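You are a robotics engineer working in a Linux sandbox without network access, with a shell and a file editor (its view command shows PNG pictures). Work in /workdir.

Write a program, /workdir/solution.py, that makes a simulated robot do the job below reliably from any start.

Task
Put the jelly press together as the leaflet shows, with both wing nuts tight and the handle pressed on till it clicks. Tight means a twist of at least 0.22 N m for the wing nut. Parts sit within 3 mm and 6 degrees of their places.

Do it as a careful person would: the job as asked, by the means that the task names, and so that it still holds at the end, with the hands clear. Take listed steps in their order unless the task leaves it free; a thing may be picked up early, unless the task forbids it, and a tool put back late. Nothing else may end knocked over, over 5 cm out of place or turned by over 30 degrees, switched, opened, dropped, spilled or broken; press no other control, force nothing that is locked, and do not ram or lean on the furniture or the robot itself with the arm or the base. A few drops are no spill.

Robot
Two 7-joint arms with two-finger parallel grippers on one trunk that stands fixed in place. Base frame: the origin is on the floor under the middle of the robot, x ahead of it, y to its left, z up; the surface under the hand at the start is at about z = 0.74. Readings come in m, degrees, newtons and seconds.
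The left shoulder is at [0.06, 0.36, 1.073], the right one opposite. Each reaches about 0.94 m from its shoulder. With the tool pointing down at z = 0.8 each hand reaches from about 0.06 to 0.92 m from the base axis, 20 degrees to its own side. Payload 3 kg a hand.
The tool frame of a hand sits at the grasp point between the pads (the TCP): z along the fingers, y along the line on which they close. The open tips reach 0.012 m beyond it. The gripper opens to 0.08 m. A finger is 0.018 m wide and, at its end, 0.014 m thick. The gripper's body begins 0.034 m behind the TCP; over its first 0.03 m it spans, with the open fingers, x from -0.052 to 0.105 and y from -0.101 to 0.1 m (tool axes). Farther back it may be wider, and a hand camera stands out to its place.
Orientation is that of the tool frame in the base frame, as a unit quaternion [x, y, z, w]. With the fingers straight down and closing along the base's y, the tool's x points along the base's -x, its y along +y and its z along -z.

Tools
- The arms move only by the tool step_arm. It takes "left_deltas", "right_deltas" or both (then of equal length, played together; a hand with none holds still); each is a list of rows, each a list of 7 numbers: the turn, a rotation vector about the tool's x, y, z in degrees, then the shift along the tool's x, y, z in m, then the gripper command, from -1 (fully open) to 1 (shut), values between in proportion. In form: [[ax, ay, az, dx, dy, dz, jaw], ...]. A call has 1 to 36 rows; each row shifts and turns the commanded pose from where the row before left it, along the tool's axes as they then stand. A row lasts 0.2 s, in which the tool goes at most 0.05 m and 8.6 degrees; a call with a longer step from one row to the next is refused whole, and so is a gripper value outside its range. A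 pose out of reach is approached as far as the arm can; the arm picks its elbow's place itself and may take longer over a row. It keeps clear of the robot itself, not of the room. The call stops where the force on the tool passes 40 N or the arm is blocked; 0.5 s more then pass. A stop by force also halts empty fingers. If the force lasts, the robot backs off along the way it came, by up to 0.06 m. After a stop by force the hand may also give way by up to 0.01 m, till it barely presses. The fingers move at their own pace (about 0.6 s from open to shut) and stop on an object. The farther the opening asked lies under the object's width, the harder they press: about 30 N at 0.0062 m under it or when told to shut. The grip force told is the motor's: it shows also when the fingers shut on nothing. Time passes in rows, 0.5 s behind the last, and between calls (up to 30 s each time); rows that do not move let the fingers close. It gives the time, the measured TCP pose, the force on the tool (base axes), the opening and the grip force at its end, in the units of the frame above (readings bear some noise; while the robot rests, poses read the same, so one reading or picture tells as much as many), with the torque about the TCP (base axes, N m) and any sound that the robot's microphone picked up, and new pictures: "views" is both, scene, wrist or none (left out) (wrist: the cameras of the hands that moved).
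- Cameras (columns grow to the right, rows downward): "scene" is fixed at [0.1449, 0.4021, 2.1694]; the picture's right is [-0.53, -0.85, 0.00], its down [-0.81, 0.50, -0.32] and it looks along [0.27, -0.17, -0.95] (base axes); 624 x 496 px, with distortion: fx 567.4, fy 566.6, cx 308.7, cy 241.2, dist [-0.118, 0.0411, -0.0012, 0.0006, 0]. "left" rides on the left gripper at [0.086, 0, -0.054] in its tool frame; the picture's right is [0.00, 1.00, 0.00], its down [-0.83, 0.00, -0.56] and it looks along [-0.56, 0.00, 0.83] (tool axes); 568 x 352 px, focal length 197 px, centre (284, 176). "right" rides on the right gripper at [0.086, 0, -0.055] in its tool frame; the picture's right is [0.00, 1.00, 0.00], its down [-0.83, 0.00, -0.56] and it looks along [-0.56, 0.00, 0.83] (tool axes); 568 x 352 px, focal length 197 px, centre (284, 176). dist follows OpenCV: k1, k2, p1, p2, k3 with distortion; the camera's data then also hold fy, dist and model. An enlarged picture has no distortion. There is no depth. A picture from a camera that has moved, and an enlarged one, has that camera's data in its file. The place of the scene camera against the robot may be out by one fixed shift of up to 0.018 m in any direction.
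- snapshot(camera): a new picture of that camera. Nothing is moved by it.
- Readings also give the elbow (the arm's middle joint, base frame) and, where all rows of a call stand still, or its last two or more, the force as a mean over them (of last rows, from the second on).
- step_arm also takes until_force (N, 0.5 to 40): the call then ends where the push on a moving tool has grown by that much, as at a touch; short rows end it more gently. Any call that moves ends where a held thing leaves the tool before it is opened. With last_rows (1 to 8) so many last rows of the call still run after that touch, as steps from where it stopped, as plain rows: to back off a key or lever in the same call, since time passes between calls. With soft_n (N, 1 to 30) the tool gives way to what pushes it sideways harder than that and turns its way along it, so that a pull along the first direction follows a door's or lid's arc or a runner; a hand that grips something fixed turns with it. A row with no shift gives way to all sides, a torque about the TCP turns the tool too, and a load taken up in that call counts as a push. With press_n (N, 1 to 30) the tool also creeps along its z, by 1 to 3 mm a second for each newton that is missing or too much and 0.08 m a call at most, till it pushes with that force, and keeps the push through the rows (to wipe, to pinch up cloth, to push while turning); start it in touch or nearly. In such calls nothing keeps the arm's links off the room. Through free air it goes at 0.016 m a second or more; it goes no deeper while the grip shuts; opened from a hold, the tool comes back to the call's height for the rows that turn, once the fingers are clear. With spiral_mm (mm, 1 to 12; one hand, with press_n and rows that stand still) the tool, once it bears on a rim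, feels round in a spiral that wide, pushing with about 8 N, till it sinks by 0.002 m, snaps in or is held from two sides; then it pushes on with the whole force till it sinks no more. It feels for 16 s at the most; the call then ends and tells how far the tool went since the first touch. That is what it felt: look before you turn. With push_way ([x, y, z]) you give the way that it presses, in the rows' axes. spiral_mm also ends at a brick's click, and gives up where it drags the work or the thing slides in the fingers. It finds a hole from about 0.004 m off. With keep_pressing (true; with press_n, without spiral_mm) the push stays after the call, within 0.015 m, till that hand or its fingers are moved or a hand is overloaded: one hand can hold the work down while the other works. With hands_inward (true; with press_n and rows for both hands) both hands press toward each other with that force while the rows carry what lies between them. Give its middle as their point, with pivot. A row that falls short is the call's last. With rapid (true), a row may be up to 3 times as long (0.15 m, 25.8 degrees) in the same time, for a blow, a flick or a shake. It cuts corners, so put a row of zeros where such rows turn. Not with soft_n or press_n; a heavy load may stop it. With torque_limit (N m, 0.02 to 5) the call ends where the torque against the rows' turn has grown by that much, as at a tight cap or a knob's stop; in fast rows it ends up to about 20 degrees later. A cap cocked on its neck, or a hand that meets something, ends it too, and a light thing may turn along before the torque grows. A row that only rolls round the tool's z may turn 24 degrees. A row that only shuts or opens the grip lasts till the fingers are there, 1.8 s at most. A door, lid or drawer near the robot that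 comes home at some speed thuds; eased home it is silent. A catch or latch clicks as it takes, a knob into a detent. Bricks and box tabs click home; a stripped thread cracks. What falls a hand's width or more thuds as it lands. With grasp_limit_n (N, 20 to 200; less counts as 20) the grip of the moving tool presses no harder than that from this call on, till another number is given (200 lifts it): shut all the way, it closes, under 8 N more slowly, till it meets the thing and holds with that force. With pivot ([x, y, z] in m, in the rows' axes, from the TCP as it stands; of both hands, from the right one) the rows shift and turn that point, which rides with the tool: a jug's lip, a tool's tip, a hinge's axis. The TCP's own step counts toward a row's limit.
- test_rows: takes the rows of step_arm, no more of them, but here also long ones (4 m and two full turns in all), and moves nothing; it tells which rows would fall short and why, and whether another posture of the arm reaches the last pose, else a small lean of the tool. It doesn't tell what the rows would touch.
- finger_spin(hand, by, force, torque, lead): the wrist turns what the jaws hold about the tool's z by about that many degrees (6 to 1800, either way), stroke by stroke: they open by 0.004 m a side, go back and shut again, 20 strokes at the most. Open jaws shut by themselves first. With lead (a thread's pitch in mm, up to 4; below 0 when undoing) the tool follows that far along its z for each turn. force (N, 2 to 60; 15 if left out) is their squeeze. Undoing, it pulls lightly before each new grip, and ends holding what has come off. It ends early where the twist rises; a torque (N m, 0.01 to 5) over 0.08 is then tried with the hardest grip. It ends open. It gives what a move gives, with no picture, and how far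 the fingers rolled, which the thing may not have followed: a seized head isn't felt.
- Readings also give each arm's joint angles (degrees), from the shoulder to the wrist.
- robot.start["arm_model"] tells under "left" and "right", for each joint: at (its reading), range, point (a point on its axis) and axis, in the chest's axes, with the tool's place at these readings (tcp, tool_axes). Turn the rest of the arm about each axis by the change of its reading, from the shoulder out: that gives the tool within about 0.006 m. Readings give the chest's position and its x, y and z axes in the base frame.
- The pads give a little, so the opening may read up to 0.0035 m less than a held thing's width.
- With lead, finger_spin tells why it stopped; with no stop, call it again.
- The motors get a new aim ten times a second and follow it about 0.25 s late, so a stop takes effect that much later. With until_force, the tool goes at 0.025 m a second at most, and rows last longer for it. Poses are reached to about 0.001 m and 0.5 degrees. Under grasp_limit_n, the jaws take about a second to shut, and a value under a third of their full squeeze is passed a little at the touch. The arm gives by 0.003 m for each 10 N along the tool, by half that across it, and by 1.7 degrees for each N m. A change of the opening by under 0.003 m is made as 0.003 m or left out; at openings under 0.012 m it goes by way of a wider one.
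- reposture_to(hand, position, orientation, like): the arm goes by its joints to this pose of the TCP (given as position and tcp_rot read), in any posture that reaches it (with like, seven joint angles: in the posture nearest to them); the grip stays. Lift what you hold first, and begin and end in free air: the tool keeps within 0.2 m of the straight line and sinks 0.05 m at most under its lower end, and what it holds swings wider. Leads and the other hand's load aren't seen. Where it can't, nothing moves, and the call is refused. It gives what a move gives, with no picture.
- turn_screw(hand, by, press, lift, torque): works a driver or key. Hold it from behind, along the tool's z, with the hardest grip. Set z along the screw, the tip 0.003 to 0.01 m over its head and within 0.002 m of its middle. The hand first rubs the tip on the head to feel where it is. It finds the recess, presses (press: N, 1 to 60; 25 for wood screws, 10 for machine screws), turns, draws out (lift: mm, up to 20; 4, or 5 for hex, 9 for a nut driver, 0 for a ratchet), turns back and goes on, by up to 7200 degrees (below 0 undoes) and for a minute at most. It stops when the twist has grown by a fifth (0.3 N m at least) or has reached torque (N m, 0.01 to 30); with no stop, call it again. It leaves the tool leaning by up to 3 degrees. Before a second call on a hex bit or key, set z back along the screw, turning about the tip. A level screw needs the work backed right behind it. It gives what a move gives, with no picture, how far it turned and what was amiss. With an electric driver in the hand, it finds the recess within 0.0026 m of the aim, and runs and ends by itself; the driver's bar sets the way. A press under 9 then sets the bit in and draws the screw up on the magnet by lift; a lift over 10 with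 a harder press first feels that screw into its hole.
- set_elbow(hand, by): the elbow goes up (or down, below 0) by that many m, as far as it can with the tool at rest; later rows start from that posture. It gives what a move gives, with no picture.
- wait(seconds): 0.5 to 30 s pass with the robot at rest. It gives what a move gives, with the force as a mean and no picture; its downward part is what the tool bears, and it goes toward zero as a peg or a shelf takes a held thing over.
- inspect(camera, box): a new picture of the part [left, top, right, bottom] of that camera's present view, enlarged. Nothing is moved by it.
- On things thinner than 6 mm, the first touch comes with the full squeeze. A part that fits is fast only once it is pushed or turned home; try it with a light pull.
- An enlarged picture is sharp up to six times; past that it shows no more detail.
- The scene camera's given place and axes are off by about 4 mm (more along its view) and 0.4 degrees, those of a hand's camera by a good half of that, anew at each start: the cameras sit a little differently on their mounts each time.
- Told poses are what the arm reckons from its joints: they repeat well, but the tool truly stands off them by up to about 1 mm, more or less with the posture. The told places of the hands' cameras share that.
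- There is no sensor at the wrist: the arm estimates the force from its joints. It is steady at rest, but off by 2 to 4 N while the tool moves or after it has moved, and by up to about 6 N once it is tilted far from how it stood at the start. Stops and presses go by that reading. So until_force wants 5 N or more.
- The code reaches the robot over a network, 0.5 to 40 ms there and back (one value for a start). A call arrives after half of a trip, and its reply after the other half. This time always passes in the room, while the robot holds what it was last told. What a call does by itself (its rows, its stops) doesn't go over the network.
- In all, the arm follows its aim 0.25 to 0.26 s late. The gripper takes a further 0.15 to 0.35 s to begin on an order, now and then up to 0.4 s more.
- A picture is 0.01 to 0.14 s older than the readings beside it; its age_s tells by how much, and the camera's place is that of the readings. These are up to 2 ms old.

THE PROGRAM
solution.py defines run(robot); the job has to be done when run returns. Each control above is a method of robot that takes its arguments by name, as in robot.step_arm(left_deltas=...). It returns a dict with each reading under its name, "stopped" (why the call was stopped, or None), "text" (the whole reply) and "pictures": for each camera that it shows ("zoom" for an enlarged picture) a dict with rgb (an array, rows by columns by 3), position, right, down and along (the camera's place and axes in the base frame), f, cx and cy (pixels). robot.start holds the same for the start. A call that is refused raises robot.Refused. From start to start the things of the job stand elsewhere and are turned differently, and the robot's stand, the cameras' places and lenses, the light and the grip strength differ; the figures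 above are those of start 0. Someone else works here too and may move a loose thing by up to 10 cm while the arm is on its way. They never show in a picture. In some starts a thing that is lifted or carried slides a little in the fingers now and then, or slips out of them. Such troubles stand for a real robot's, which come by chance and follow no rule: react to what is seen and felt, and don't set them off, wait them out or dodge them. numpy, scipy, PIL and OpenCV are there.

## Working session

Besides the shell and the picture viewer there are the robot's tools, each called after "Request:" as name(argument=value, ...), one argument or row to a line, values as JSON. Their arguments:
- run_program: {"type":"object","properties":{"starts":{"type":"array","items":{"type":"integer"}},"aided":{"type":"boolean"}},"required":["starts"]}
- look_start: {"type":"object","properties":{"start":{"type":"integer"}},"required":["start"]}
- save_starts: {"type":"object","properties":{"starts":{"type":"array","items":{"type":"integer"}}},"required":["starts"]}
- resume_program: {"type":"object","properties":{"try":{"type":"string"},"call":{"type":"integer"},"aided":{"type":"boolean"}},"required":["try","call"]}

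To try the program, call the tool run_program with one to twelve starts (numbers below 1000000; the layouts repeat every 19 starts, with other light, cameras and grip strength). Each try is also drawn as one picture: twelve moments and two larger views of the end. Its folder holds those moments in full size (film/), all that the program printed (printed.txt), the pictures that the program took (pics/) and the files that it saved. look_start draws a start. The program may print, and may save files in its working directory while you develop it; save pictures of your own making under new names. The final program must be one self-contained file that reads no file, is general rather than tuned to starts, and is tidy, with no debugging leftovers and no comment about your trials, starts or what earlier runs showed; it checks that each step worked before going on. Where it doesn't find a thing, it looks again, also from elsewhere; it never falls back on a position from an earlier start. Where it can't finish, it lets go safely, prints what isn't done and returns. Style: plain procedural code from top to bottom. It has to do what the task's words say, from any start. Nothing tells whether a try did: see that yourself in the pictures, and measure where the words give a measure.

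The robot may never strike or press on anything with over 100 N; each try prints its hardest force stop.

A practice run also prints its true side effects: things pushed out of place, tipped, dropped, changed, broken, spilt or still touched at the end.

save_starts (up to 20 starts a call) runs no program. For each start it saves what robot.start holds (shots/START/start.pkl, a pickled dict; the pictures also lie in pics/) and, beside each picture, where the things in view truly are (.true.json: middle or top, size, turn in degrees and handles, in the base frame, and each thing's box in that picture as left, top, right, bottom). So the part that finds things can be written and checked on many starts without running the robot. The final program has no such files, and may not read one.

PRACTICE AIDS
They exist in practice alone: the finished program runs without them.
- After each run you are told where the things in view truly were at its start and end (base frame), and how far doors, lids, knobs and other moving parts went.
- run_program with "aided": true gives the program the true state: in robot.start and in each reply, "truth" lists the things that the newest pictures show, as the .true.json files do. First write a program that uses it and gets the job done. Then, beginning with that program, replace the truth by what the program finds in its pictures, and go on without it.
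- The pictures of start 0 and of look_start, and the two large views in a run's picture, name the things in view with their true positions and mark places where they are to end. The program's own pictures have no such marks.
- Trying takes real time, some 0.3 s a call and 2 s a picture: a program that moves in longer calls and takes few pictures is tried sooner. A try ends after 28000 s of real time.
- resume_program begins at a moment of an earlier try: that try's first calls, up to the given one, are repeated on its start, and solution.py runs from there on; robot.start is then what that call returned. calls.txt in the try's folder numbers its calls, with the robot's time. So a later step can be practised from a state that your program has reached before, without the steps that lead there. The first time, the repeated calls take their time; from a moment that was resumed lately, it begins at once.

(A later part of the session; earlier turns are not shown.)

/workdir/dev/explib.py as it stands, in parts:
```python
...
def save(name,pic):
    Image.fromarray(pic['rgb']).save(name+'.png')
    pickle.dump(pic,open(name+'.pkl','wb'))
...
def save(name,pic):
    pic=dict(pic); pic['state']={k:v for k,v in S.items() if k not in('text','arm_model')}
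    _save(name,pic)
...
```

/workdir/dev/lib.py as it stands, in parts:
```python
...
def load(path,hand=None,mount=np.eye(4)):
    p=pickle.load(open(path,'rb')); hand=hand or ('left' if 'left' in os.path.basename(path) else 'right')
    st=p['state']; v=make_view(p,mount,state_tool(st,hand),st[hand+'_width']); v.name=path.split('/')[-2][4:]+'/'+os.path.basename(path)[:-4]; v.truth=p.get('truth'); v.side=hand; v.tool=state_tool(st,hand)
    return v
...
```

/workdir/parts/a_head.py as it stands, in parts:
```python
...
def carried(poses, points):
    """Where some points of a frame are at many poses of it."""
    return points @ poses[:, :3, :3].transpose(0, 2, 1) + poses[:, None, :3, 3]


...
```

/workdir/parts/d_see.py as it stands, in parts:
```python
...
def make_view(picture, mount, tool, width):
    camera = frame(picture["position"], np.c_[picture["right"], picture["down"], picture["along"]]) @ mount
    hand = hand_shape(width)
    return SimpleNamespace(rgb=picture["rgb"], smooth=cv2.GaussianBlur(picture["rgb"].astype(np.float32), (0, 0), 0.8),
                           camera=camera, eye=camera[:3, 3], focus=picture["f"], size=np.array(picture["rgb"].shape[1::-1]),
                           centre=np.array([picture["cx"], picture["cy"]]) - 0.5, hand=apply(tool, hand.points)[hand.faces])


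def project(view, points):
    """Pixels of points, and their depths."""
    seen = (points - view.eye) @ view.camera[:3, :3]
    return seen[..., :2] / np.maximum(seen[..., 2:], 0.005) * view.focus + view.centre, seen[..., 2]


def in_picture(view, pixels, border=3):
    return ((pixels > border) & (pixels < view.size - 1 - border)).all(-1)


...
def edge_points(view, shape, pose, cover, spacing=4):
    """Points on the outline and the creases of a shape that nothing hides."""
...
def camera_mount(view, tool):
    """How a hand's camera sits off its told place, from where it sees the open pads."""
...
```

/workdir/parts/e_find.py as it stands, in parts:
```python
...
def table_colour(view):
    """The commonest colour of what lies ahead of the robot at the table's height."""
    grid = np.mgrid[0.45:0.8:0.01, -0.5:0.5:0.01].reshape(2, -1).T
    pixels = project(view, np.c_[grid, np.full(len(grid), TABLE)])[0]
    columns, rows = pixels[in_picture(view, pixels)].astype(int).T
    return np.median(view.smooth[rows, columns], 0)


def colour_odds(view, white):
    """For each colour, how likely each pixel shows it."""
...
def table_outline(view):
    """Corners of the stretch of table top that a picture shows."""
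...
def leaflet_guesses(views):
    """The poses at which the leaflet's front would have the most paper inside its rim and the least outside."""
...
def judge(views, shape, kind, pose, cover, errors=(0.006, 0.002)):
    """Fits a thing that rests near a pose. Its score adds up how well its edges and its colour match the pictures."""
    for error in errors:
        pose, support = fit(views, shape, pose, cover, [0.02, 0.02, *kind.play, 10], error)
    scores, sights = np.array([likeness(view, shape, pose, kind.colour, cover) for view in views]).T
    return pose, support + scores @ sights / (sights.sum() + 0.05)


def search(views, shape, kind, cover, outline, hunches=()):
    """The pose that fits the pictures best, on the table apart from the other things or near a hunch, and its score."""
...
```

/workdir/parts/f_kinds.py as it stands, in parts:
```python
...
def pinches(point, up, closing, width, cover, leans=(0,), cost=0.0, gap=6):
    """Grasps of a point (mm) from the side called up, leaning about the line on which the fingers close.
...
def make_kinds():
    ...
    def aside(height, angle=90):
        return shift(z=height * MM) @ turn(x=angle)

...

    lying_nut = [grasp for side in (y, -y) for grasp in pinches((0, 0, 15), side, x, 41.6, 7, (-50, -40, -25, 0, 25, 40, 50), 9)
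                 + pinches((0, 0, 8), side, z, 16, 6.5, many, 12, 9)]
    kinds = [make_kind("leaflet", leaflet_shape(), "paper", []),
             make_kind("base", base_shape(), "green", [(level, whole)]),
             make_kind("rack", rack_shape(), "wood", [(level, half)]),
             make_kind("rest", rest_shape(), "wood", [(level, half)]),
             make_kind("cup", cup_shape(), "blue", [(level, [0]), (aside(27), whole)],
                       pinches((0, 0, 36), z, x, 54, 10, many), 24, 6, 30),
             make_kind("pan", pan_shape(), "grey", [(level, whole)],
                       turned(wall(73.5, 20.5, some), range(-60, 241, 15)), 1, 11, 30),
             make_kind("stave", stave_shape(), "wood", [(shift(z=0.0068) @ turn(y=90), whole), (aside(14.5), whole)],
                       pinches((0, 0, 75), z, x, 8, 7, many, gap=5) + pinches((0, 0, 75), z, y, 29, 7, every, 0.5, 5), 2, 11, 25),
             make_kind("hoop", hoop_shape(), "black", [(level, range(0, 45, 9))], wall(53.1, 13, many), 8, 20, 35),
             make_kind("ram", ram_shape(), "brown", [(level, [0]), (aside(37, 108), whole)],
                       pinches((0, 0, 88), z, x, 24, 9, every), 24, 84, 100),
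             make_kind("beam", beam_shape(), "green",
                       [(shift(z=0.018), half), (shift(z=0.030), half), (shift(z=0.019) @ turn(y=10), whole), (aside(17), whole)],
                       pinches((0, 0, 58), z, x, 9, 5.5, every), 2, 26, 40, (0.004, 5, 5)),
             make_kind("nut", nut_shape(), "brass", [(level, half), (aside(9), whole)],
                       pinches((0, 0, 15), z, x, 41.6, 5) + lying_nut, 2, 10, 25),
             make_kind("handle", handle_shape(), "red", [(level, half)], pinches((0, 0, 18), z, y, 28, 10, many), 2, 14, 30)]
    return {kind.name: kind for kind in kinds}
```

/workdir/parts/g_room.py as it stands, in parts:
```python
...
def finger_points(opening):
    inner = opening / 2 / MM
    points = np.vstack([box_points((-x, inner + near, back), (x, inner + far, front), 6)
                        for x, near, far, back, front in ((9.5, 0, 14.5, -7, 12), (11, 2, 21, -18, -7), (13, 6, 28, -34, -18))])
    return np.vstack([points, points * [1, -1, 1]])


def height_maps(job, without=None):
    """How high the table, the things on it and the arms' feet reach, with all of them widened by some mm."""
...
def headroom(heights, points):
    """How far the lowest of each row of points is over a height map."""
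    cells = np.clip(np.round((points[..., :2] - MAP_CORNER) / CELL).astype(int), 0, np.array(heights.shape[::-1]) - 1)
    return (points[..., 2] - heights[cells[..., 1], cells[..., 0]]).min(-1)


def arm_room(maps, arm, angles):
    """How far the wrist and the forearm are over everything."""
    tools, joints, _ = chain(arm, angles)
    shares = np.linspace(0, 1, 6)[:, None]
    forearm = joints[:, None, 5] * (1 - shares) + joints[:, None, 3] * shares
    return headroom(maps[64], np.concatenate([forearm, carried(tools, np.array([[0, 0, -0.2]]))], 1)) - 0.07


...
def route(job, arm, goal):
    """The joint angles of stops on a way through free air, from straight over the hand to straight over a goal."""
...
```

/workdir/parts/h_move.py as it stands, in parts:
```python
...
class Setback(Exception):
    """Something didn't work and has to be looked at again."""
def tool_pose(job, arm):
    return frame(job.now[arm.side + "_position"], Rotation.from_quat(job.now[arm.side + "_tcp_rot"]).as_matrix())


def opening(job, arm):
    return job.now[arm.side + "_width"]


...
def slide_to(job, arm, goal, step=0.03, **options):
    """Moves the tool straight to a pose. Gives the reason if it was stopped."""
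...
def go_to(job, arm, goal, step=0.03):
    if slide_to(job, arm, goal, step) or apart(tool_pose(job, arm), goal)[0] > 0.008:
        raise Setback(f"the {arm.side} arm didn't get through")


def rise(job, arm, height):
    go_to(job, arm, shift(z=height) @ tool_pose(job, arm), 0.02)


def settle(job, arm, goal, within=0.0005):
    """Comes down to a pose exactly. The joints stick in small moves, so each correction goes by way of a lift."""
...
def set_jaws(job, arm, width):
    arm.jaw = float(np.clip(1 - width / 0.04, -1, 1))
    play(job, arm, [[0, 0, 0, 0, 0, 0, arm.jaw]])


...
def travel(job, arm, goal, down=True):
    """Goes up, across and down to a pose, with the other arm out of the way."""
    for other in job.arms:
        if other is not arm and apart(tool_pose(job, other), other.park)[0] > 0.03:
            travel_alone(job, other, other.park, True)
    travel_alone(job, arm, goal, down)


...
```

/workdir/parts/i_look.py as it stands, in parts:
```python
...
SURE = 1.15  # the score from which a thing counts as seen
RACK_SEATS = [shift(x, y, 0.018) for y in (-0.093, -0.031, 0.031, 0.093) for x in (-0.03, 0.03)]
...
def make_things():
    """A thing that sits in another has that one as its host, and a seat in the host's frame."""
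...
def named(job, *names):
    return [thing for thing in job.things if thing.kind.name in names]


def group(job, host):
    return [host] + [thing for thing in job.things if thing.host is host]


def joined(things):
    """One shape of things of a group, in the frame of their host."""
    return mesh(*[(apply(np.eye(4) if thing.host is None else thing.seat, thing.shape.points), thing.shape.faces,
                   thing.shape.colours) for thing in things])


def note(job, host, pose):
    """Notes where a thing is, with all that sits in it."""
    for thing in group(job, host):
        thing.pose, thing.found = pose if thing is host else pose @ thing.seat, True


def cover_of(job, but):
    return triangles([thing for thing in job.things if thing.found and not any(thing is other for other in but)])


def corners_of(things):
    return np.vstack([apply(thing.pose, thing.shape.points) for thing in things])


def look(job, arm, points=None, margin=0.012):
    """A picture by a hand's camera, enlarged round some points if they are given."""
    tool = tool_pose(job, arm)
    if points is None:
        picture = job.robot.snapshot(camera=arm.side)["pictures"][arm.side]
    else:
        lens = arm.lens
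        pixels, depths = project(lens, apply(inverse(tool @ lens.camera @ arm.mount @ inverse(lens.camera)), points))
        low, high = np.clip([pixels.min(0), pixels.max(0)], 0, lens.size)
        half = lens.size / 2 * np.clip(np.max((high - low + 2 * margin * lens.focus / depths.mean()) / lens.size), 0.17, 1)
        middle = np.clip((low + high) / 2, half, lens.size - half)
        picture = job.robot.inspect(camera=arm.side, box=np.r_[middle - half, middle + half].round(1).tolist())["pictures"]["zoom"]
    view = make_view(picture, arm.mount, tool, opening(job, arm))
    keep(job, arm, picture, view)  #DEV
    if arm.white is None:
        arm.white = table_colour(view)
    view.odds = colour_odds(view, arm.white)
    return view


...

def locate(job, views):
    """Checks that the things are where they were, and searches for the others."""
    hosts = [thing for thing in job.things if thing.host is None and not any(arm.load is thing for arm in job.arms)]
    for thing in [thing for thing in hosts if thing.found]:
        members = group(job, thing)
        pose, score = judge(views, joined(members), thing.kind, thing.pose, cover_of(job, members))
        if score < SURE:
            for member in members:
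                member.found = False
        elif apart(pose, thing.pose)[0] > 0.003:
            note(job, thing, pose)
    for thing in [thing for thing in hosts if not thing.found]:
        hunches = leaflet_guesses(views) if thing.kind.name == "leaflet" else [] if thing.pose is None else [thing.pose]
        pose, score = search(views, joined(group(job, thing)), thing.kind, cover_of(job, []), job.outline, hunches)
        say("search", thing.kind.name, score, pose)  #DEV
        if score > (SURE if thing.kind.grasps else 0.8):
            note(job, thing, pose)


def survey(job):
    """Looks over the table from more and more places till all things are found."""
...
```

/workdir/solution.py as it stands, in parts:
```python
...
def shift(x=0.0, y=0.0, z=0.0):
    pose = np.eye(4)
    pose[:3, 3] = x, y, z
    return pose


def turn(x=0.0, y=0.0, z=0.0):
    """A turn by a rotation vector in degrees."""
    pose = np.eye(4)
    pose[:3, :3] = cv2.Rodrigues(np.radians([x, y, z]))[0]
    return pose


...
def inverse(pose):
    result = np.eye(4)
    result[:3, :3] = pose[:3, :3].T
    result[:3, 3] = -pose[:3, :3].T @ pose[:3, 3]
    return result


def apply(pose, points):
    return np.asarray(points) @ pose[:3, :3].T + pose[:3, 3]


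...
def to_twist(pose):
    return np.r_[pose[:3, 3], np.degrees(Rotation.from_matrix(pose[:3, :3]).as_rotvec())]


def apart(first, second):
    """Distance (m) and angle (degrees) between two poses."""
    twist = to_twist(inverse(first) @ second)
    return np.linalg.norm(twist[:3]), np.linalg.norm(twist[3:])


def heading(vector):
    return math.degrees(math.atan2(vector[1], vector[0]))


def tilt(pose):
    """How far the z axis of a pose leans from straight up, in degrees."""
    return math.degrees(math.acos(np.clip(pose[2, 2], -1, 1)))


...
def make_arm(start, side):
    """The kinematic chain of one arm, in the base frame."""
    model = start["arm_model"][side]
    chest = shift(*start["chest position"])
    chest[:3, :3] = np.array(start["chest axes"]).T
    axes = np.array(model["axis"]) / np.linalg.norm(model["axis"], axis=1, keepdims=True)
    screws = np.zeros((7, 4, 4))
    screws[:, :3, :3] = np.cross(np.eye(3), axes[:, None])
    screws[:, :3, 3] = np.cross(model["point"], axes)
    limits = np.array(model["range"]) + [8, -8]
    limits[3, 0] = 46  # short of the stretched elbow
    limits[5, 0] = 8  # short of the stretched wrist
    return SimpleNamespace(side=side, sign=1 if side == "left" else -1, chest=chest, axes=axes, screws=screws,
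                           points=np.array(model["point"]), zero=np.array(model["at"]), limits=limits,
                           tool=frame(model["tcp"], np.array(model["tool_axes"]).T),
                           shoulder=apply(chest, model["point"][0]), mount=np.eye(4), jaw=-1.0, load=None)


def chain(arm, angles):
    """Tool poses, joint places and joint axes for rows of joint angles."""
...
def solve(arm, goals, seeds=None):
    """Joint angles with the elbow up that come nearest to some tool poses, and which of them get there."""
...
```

```bash
cd /workdir && python - <<'E'
p='parts/f_kinds.py'; s=open(p).read()
s=s.replace("pinches((0, 0, 36), z, x, 54, 10, many)","pinches((0, 0, 36), z, x, 54, 10, every)")
s=s.replace("pinches((0, 0, 75), z, x, 8, 7, many, gap=5)","pinches((0, 0, 75), z, x, 8, 7, every, gap=5)")
s=s.replace("[(shift(z=0.018), half), (shift(z=0.030), half), (shift(z=0.019) @ turn(y=10), whole), (aside(17), whole)]","[(aside(17), whole), (shift(z=0.018), half), (shift(z=0.030), half), (shift(z=0.019) @ turn(y=10), whole)]")
open(p,'w').write(s)
p='parts/i_look.py'; s=open(p).read()
s=s.replace('''        hunches = leaflet_guesses(views) if thing.kind.name == "leaflet" else [] if thing.pose is None else [thing.pose]
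        pose, score = search(views, joined(group(job, thing)), thing.kind, cover_of(job, []), job.outline, hunches)
''','''        pose, score = search(views, joined(group(job, thing)), thing.kind, cover_of(job, []), job.outline, hunches(job, views, thing))
''')
s=s.replace('''def locate(''','''def hunches(job, views, thing):
    if thing.kind.name == "leaflet":
        return leaflet_guesses(views)
    beam, = named(job, "beam")
    if thing.kind.name == "rest" and beam.found:
        return [shift(*beam.pose[:2, 3], TABLE) @ turn(z=heading(beam.pose[:, 0]))]
    return [] if thing.pose is None else [thing.pose]


def locate(''')
s+='''

def look_at(job, arm, thing):
    """Finds a thing exactly from close by."""
    host = thing.host or thing
    members = group(job, host)
    shape, cover = joined(members), cover_of(job, members)
    view = look(job, arm, corners_of(members), 0.02)
    pose, score = judge([view], shape, host.kind, host.pose, cover)
    say("look_at", thing.kind.name, score, delta(host.pose, pose))  #DEV
    if score < SURE + 0.15 or thing.kind.name == "nut":
        pose, score = search([view], shape, host.kind, cover, job.outline, [pose])
        say("  again", score, delta(host.pose, pose))  #DEV
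    if score < SURE:
        view = look(job, arm)
        pose, score = search([view], shape, host.kind, cover, job.outline)
        say("  wide", score, pose)  #DEV
    if score < SURE:
        raise Setback(f"the {thing.kind.name} isn't where it was")
    note(job, host, pose)
    if thing.host:
        thing.pose, support = fit([view], thing.shape, thing.pose, cover_of(job, [thing]), [0.001, 0.001, 0.0003, 0.3, 0.3, 1], 0.001)
        say("  own", support, delta(host.pose @ thing.seat, thing.pose))  #DEV
    sketch(job, [view], "look_" + thing.kind.name)  #DEV
'''
open(p,'w').write(s)
E
cat > parts/j_plan.py <<'E'


# ---------------------------------------------------------------- choosing arms and grasps

CARRY_COST = 6


def make_place(host, seat, guides=(), kind=None):
    """Where a thing is to go: a seat in a host's frame and the things that guide it in, or a pose on the table."""
    return SimpleNamespace(host=host, seat=seat, guides=guides, depth=kind.depth if kind else 0.0, rise=kind.rise if kind else 0.03)


def pose_of(place):
    return place.seat if place.host is None else place.host.pose @ place.seat


def grasp_costs(job, maps, kind, poses):
    """What it costs each arm to hold a thing with each grasp at rows of poses, and which pose of a row is cheapest.

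    Both by row, arm and grasp."""
    tools = np.array([poses @ grasp.pose for grasp in kind.grasps])
    costs = np.full((len(job.arms), *tools.shape[:3]), np.inf)
    own = np.full(tools.shape[:3], np.inf)
    for k, grasp in enumerate(kind.grasps):
        usable = (tools[k, ..., 2, 2] < 0.1) & (np.abs(tools[k, ..., 2, 1]) < 0.35)
        fingers, body = carried(tools[k][usable], finger_points(grasp.opening)), carried(tools[k][usable], BODY)
        free = (headroom(maps[2], fingers) > 0.001) & (headroom(maps[6], body) > 0.003)
        tight = 2.0 * (headroom(maps[6], fingers) < 0.001) + 1.5 * (headroom(maps[20], body) < 0.005)
        own[k][usable] = np.where(free, grasp.cost + tight + 2 * (1 + tools[k][usable][:, 2, 2]), np.inf)
    low = tools[np.isfinite(own)]
    high = low.copy()
    high[:, 2, 3] = np.where(low[:, 2, 3] > 0.8, 1.1, 0.95)
    for k, arm in enumerate(job.arms if len(low) else ()):
        angles, reached = solve(arm, low)
        lifted, cleared = solve(arm, high, angles)
        spare = np.minimum(np.minimum(angles, lifted) - arm.limits[:, 0], arm.limits[:, 1] - np.maximum(angles, lifted)).min(1)
        strain = np.maximum(0, 20 - spare) / 10 + np.linalg.norm(low[:, :2, 3] - arm.shoulder[:2] - [0.45, 0], axis=1)
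        strain += np.abs(angles[:, 6]) / 400
        costs[k][np.isfinite(own)] = np.where(reached & cleared & (arm_room(maps, arm, angles) > 0), strain, np.inf)
    costs = (costs + own).transpose(2, 0, 1, 3)
    return costs.min(3), costs.argmin(3)


def free_spots(job, maps, kind):
    """Bare spots of the table where a thing can be put down, to the left, ahead and to the right."""
    bare = np.zeros(maps[2].shape, np.uint8)
    cv2.fillConvexPoly(bare, ((job.outline - MAP_CORNER) / CELL).astype(np.int32), 1)
    room = cv2.distanceTransform(bare & (maps[2] < TABLE + 0.001), cv2.DIST_L2, 3) * CELL
    room -= np.linalg.norm(kind.shape.points[:, :2], axis=1).max()
    y, x = np.indices(room.shape) * CELL + MAP_CORNER[::-1, None, None]
    spots = []
    for side in (0.33, 0, -0.33):
        best = np.argmax(np.minimum(room, 0.1) - 0.25 * np.hypot(x - 0.5, y - side) - (room < 0.02))
        spots.append((x.flat[best], y.flat[best]))
    return spots


def relay_places(job, maps, thing):
    """Places where a thing can wait to be taken with another grasp or by the other arm."""
    kind = thing.kind
    if kind.name == "stave":
        rack, = named(job, "rack")
        empty = [seat for seat in RACK_SEATS if not any(other.seat is seat and other.host is rack for other in job.things)]
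        places = [make_place(rack, seat, ("rack",), kind) for seat in empty]
    else:
        places = []
    for rest, yaws in kind.rests[:2 if kind.name == "nut" else 1]:
        places += [make_place(None, shift(x, y, TABLE) @ turn(z=yaw) @ rest)
                   for x, y in free_spots(job, maps, kind) for yaw in yaws[::3]]
    return places


def landings(kind, pose):
    """The poses in which a thing may be let go on the table. A nut rights itself from a slant."""
    slants = (0, 15, -15, 25, -25) if kind.name == "nut" else (0,)
    poses = np.array([pose @ twin @ turn(x=slant) for slant in slants for twin in kind.twins])
    poses[:, 2, 3] += apply(pose, kind.shape.points)[:, 2].min() - carried(poses, kind.shape.points)[..., 2].min(1)
    return poses


def plan(job, thing, place):
    """The first carry on the cheapest way of a thing to its place, with up to two halts."""
    kind, maps = thing.kind, height_maps(job, thing)
    ends = np.array([thing.pose @ kind.twins, pose_of(place) @ kind.twins])
    (source, target), (source_twin, target_twin) = grasp_costs(job, maps, kind, ends)
    if kind.name == "nut":
        target[:, 1:] = np.inf
    for k, arm in enumerate(job.arms):
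        if arm.load is thing:
            source[:] = np.inf
            source[k, [grasp is arm.grasp for grasp in kind.grasps]] = 0
    places, totals, poses, choices = [place], (source + target)[None], ends[1:], target_twin[None]
    if totals.min() > CARRY_COST + 5:
        halts = relay_places(job, maps, thing)
        arrivals = np.array([landings(kind, pose_of(halt)) for halt in halts])
        arrive, arrive_twin = grasp_costs(job, maps, kind, arrivals)
        leave = grasp_costs(job, maps, kind, arrivals[:, :len(kind.twins)])[0]
        onward = (leave + target).min((1, 2)) + CARRY_COST
        onward = np.minimum(onward, ((leave[:, None] + arrive).min((2, 3)) + onward + CARRY_COST).min(1))
        places, poses, choices = places + halts, [*poses, *arrivals], np.vstack([choices, arrive_twin])
        totals = np.vstack([totals, source + arrive + onward[:, None, None]])
    where, who, how = np.unravel_index(np.argmin(totals), totals.shape)
    grasp, final = kind.grasps[how], places[where]
    return SimpleNamespace(cost=totals.min(), thing=thing, arm=job.arms[who], grasp=grasp, place=final,
                           start=ends[0][source_twin[who, how]] @ grasp.pose,
                           twin=inverse(pose_of(final)) @ poses[where][choices[where, who, how]])
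E
cat > parts/k_work.py <<'E'


# ---------------------------------------------------------------- taking and putting

def nearest_twin(kind, pose, like):
    return min(pose @ kind.twins, key=lambda twin: apart(twin, like)[1])


def take(job, carry):
    """Picks a thing up. Gives False if it has moved so far that the carry needs a new plan."""
    arm, thing, grasp = carry.arm, carry.thing, carry.grasp
    set_jaws(job, arm, grasp.opening)
    travel(job, arm, shift(z=0.07) @ carry.start)
    look_at(job, arm, thing)
    pose = nearest_twin(thing.kind, thing.pose, carry.start @ inverse(grasp.pose))
    goal = pose @ grasp.pose
    distance, angle = apart(goal, carry.start)
    if distance > 0.015 or angle > 15:
        return False
    settle(job, arm, shift(z=0.028) @ goal, 0.001)
    if slide_to(job, arm, goal, 0.004, until_force=8):
        raise Setback(f"the fingers met something over the {thing.kind.name}")
    set_jaws(job, arm, 0)
    say("gripped", thing.kind.name, grasp.width * 1000, opening(job, arm) * 1000, delta(goal, tool_pose(job, arm)))  #DEV
    if not -0.005 < opening(job, arm) - grasp.width < 0.004:
        set_jaws(job, arm, grasp.opening)
        raise Setback(f"the fingers missed the {thing.kind.name}")
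    arm.load, arm.grasp, arm.grip, arm.span = thing, grasp, inverse(tool_pose(job, arm)) @ pose, opening(job, arm)
    thing.host = None
    go_to(job, arm, shift(z=0.02) @ tool_pose(job, arm), 0.005)
    return True


def sight_load(job, arm, view, error):
    """Finds how the held thing sits in the fingers."""
    thing, tool = arm.load, tool_pose(job, arm)
    pose, support = fit([view], thing.shape, thing.pose, cover_of(job, [thing]), [0.003, 0.0007, 0.002, 2, 5, 1.5], error, tool)
    say("  load", support, delta(tool, pose @ inverse(arm.grip)))  #DEV
    thing.pose, arm.grip = pose, inverse(tool) @ pose
    return support


def sight_place(job, place, view, error):
    """Finds exactly where a seat is, from the things round it."""
    guides = [thing for thing in group(job, place.host) if thing.kind.name in place.guides]
    pose, support = fit([view], joined(guides), place.host.pose, cover_of(job, guides), [0.006, 0.006, 0.0007, 0.1, 0.1, 2], error,
                        shift(*pose_of(place)[:3, 3]))
    say("  place", support, delta(pose_of(place), pose @ place.seat))  #DEV
    note(job, place.host, pose)
    return support


def let_go(job, arm):
    """Opens the fingers just clear of the thing and lifts them off it."""
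    arm.load = None
    set_jaws(job, arm, arm.grasp.opening)
    rise(job, arm, 0.06)


def put(job, carry):
    """Brings the held thing to its place and lowers it in."""
    arm, thing, place = carry.arm, carry.thing, carry.place

    def goal(height=0.0):
        return shift(z=height) @ pose_of(place) @ carry.twin @ inverse(arm.grip)

    def aim(error):
        view = look(job, arm, np.vstack([corners_of([thing]), apply(pose_of(place), thing.shape.points)]))
        supports = sight_load(job, arm, view, error), sight_place(job, place, view, error) if place.host else 1
        sketch(job, [view], "aim_" + thing.kind.name)  #DEV
        if min(supports) < 0.4:
            raise Setback(f"the {thing.kind.name} or its place isn't in sight")

    travel(job, arm, goal(place.rise), down=False)
    aim(0.005)
    go_to(job, arm, goal(max(place.rise, tool_pose(job, arm)[2, 3] - goal()[2, 3])))
    go_to(job, arm, goal(place.rise))
    for attempt in range(3):
        if place.host:
            aim(0.002)
        settle(job, arm, goal(place.depth + 0.005))
        say("  above", delta(goal(place.depth + 0.005), tool_pose(job, arm)))  #DEV
        slide_to(job, arm, goal(-0.002), 0.003, until_force=8)
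        say("  down", delta(goal(), tool_pose(job, arm)), job.now[arm.side + "_contact_force"])  #DEV
        if tool_pose(job, arm)[2, 3] - goal()[2, 3] < 0.003 or not place.host:
            break
        go_to(job, arm, goal(place.rise), 0.01)
    else:
        raise Setback(f"the {thing.kind.name} doesn't go in")
    let_go(job, arm)
    thing.pose = pose_of(place)
    if place.host:
        check_seat(job, arm, thing, place)


def check_seat(job, arm, thing, place):
    """Looks whether a thing sits in its seat."""
    view = look(job, arm, corners_of([thing]), 0.02)
    sight_place(job, place, view, 0.002)
    seat = pose_of(place)
    pose, support = fit([view], thing.shape, seat, cover_of(job, [thing]), [0.002, 0.002, 0.002, 3, 3, 3], 0.002)
    thing.pose = pose
    say("  seated", support, delta(seat, pose))  #DEV
    sketch(job, [view], "seated_" + thing.kind.name)  #DEV
    thing.host, thing.seat = place.host, place.seat
E
cat > parts/l_steps.py <<'E'


# ---------------------------------------------------------------- the job

def begin(robot):
    job = SimpleNamespace(robot=robot, now=dict(robot.start), things=make_things(), outline=None,
                          arms=[make_arm(robot.start, side) for side in ("left", "right")])
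    for arm in job.arms:
        arm.lens = make_view(robot.start["pictures"][arm.side], np.eye(4), np.eye(4), 0.08)
        arm.lens.camera = inverse(tool_pose(job, arm)) @ arm.lens.camera
        arm.lens.eye = arm.lens.camera[:3, 3]
    return job


def leaflet_steps(job):
    """The parts and their places, in the leaflet's order."""
    base, = named(job, "base")
    steps = [("cup", shift(0, -0.118, 0.010), ("base",)), ("pan", shift(z=0.064), ("base",))]
    steps += [("stave", turn(z=angle) @ shift(0.047, 0, 0.080), ("pan",)) for angle in (0, 180, 45, 135, 225, 315, 90, 270)]
    steps += [("hoop", shift(z=0.144), ("stave",)), ("ram", shift(z=0.080), ("stave", "hoop")), ("beam", shift(z=0.198), ("base",))]
    return [(name, make_place(base, seat, guides, named(job, name)[0].kind)) for name, seat, guides in steps]


def recover(job):
    for arm in job.arms:
        if tool_pose(job, arm)[2, 3] < 1.05:
            rise(job, arm, 0.04)
    survey(job)


def fit_part(job, name, place):
    """Brings a part of the given kind to its place, by as many carries as it takes."""
    for attempt in range(8):
        try:
            held = [arm.load for arm in job.arms if arm.load]
            loose = held or [thing for thing in named(job, name) if thing.found and thing.host is not place.host]
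            carry = min([plan(job, thing, place) for thing in loose[:3]], key=lambda carry: carry.cost)
            say("PLAN", name, carry.cost, carry.arm.side, carry.grasp.width * 1000, carry.grasp.cost, carry.place is place, carry.start)  #DEV
            if carry.cost == np.inf:
                return False
            if held or take(job, carry):
                put(job, carry)
                if carry.place is place:
                    return True
        except Setback as setback:
            print(f"Trying again: {setback}.")
            recover(job)
    return False


def run(robot):
    job = begin(robot)
    for arm in job.arms:
        rise(job, arm, 1.17 - tool_pose(job, arm)[2, 3])
    survey(job)
    for name, place in leaflet_steps(job):
        if not fit_part(job, name, place):
            print("Not done:", name)
            break
    for arm in job.arms:
        travel(job, arm, arm.park)
E
cat > dev/devpart.py <<'E'


# ---- development only
import pickle, time
COUNT = SimpleNamespace(calls=0, pics=0, sketches=0, t0=time.process_time())
def fmt(a):
    if isinstance(a, np.ndarray) and a.shape == (4, 4): return f"[{a[0,3]:.4f} {a[1,3]:.4f} {a[2,3]:.4f} h{heading(a[:,0]):.0f} t{tilt(a):.0f}]"
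    if isinstance(a, (np.ndarray, list, tuple)): return "(" + " ".join(f"{x:.1f}" for x in a) + ")"
    if isinstance(a, (float, np.floating)): return f"{a:.2f}"
    return str(a)
def say(*a):
    open("log.txt", "a").write(f"{COUNT.calls:4d} " + " ".join(fmt(x) for x in a) + "\n")
def delta(a, b):
    t = to_twist(inverse(a) @ b)
    return np.r_[t[:3] * 1000, t[3:]]
def trace(job, arm, control, arguments):
    COUNT.calls += 1
    n = job.now; s = arm.side
    extra = {k: v for k, v in arguments.items() if k in ("until_force", "press_n", "torque_limit", "spiral_mm", "soft_n")}
    rows = arguments.get(s + "_deltas")
    open("trace.txt", "a").write(f"{COUNT.calls:4d} t{n['clock']:.0f} {s} {len(rows) if rows else 'swing'} {extra or ''} {fmt(tool_pose(job, arm))} w{n[s+'_width']*1000:.1f} g{n[s+'_grip_force']} F{fmt(n[s+'_contact_force'])} T{n[s+'_torque']} q{[round(x) for x in n[s+'_joint angles']]} {n['stopped'] or ''}\n")
    open("texts.txt", "a").write(f"{COUNT.calls:4d} {n['text']}\n")
    if n["stopped"]: say("  STOP", n["stopped"])
def keep(job, arm, picture, view):
    COUNT.calls += 1; COUNT.pics += 1
    view.number = COUNT.calls
    p = dict(picture); p["state"] = {k: v for k, v in job.now.items() if k not in ("text", "arm_model", "pictures", "truth")}
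    p["side"], p["mount"], p["white"] = arm.side, arm.mount, arm.white
    p["things"] = [(t.kind.name, t.pose, t.found, t.host and t.host.kind.name, t.seat, t is arm.load) for t in job.things]
    pickle.dump(p, open(f"p{COUNT.calls:04d}.pkl", "wb"))
def sketch(job, views, name):
    from PIL import Image
    for v in views:
        im = cv2.resize(v.rgb, None, fx=1.5, fy=1.5, interpolation=cv2.INTER_CUBIC)
        for t in job.things:
            if t.found and in_picture(v, project(v, apply(t.pose, t.shape.points))[0]).any():
                p = project(v, edge_points(v, t.shape, t.pose, cover_of(job, [t]), 3)[0])[0]
                p = np.round((p + .5) * 1.5 - .5).astype(int); im[p[:, 1], p[:, 0]] = (255, 0, 255)
        cv2.putText(im, f"{v.number} {name}", (3, 14), 0, 0.5, (255, 255, 0))
        Image.fromarray(im).save(f"s{v.number:04d}_{name}.jpg", quality=92)
E
cat > build.py <<'E'
import glob,sys,re
src=''.join(open(f).read() for f in sorted(glob.glob('/workdir/parts/[a-z]_*.py')))
if len(sys.argv)>1 and sys.argv[1]=='final':
    src=''.join(l for l in src.splitlines(True) if '#DEV' not in l)
else:
    src+=open('/workdir/dev/devpart.py').read()
    for extra in sys.argv[1:]: src+=open(extra).read()
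open('/workdir/solution.py','w').write(src); compile(src,'solution.py','exec'); print(len(src.splitlines()),'lines')
E
cd dev && cat > t8.py <<'E'
# offline planning on surveyed layouts
from lib import *
import lib
exec(open('devpart.py').read(),lib.__dict__)
lib.say=lambda *a:None
for s in map(int,sys.argv[1:]):
    r=glob.glob(f'/workdir/runs/01[23]_start{s}')[0]
    start=pickle.load(open(f'/workdir/shots/{s}/start.pkl','rb'))
    job=begin(SimpleNamespace(start=start))
    cache=f'/workdir/tmp/lay{s}.pkl'
    if not os.path.exists(cache):
        M={}
        for h in('left','right'): v=load(r+f'/f_{h}.pkl'); M[h]=camera_mount(v,v.tool)[0]
        V=[load(f,mount=M['left' if 'left' in f else 'right']) for f in sorted(glob.glob(r+'/v_*.pkl'))]
        for k,v in enumerate(V): v.odds=colour_odds(v,table_colour(V[k//2*2]))
        job.outline=cv2.convexHull(np.vstack([table_outline(v) for v in V]).astype(np.float32))[:,0]
        locate(job,V); pickle.dump((job.outline,[(t.pose,t.found) for t in job.things]),open(cache,'wb'))
    job.outline,P=pickle.load(open(cache,'rb'))
    for t,(p,f) in zip(job.things,P): t.pose,t.found=p,f
    base=job.things[0]; K={t.kind.name:t.kind for t in job.things}
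    steps=leaflet_steps(job)[:13]+[('nut',make_place(base,shift(x,0,0.214),(),K['nut'])) for x in(-.095,.095)]+[('handle',make_place(base,shift(0,0,0.249),(),K['handle']))]
    out=[]; t0=time.time()
    def at(arm,T):
        job.now[arm.side+'_position']=T[:3,3]; job.now[arm.side+'_tcp_rot']=Rotation.from_matrix(T[:3,:3]).as_quat(); job.now[arm.side+'_joint angles']=solve(arm,T[None])[0][0]
    for arm in job.arms: at(arm,arm.park)
    def rt(arm,T):
        try: st=route(job,arm,T); at(arm,T); return f"{len(st)}:{chain(arm,st[-1][None])[0][0,2,3]:.2f}"
        except Setback: at(arm,T); return 'NOWAY'
    for name,place in steps:
        for k in range(4):
            loose=[t for t in named(job,name) if t.found and t.host is not base]
            c=min([plan(job,t,place) for t in loose[:3]],key=lambda c:c.cost); t=c.thing; arm=c.arm
            if c.cost==np.inf: out.append(f'{name} FAIL'); t.host,t.seat=base,place.seat; t.pose=pose_of(place); break
            arm.jaw=1-c.grasp.opening/0.04
            a=rt(arm,shift(z=.07)@c.start); at(arm,shift(z=0.02)@c.start); arm.load=t; arm.grip=inverse(c.grasp.pose); end=pose_of(c.place)@c.twin@c.grasp.pose
            b=rt(arm,shift(z=c.place.rise)@end); arm.load=None; at(arm,shift(z=0.06)@end)
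            out.append(f"{name[:3]} {arm.side[0]} {c.cost:.1f} w{c.grasp.width*1e3:.0f} l{180-tilt(c.start):.0f}/{180-tilt(end):.0f} {a} {b}"+('' if c.place is place else ' RELAY'))
            t.pose=pose_of(c.place); t.host,t.seat=c.place.host,c.place.seat
            if c.place is place: break
    print('START',s,round(time.time()-t0),'s:',' | '.join(out))
E
python t8.py 0 4 14
```

```text
START 0 18 s: cup l 1.9 w54 l0/0 3:0.87 2:0.90 | pan l 0.8 w3 l0/0 2:0.96 2:1.01 | sta l 5.2 w29 l30/30 3:0.91 3:1.13 | sta l 4.9 w29 l15/15 3:0.91 2:1.01 | stave FAIL | stave FAIL | sta l 2.5 w8 l0/0 2:0.93 2:1.01 | sta l 2.4 w8 l0/0 2:0.91 2:1.04 | sta l 6.5 w8 l30/30 2:0.97 3:1.13 | sta l 1.1 w8 l0/0 2:0.91 2:1.04 | hoop FAIL | ram l 1.3 w24 l0/0 3:0.90 3:1.10 | bea r 8.3 w9 l44/45 3:0.91 3:1.13 | nut r 8.3 w42 l0/0 3:0.93 2:0.88 RELAY | nut l 1.3 w42 l0/0 3:0.99 3:1.06 | nut FAIL | handle FAIL
START 4 19 s: cup l 2.3 w54 l0/0 3:0.87 2:0.93 | pan l 0.9 w3 l0/0 2:0.99 2:1.01 | sta r 3.7 w29 l15/15 3:0.91 3:1.10 | sta l 4.4 w29 l15/15 2:0.91 2:1.10 | sta l 2.7 w8 l0/0 2:1.05 2:1.10 | sta r 4.0 w8 l0/0 3:0.99 3:1.07 | sta l 2.5 w8 l0/0 2:0.99 2:1.04 | sta l 2.4 w8 l0/0 2:0.96 2:1.04 | sta r 1.8 w8 l15/15 3:1.02 3:1.04 | sta r 1.9 w8 l0/0 3:1.02 3:1.01 | hoop FAIL | ram l 0.8 w24 l0/0 3:0.99 3:1.10 | beam FAIL | nut l 29.2 w42 l25/40 3:0.90 3:0.91 RELAY | nut l 2.0 w42 l0/0 3:0.90 2:1.03 | nut r 52.8 w42 l0/0 3:0.87 2:0.87 RELAY | nut r 27.8 w42 l25/40 2:0.90 2:0.91 RELAY | nut r 0.8 w42 l0/0 2:0.90 2:1.06 | han r 2.0 w28 l15/15 2:0.87 2:1.04
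START 14 15 s: cup r 1.8 w54 l15/15 3:0.90 2:0.90 | pan l 1.9 w3 l0/0 3:0.87 3:1.04 | sta l 4.2 w29 l15/15 2:0.91 2:0.95 | sta r 4.7 w29 l30/30 3:0.91 3:1.01 | sta l 3.5 w8 l0/0 2:0.91 2:1.04 | sta l 2.7 w8 l0/0 2:0.93 2:1.04 | sta l 2.4 w8 l0/0 2:0.91 2:1.01 | sta l 2.8 w8 l0/0 2:0.91 3:1.01 | sta l 1.2 w8 l0/0 3:0.91 2:1.01 | sta l 1.5 w8 l15/15 2:0.91 2:1.04 | hoop FAIL | ram l 0.6 w24 l0/0 2:0.90 3:1.10 | bea r 3.9 w9 l55/30 3:0.88 3:1.10 | nut r 28.7 w42 l25/40 3:0.90 3:0.91 RELAY | nut l 1.1 w42 l0/0 2:0.87 2:1.03 | nut l 53.5 w42 l0/25 2:0.87 2:0.88 RELAY | nut l 28.3 w42 l25/40 3:0.90 3:1.03 RELAY | nut l 1.2 w42 l0/0 3:0.87 3:1.06 | han r 2.5 w28 l0/0 2:0.96 2:1.04
```

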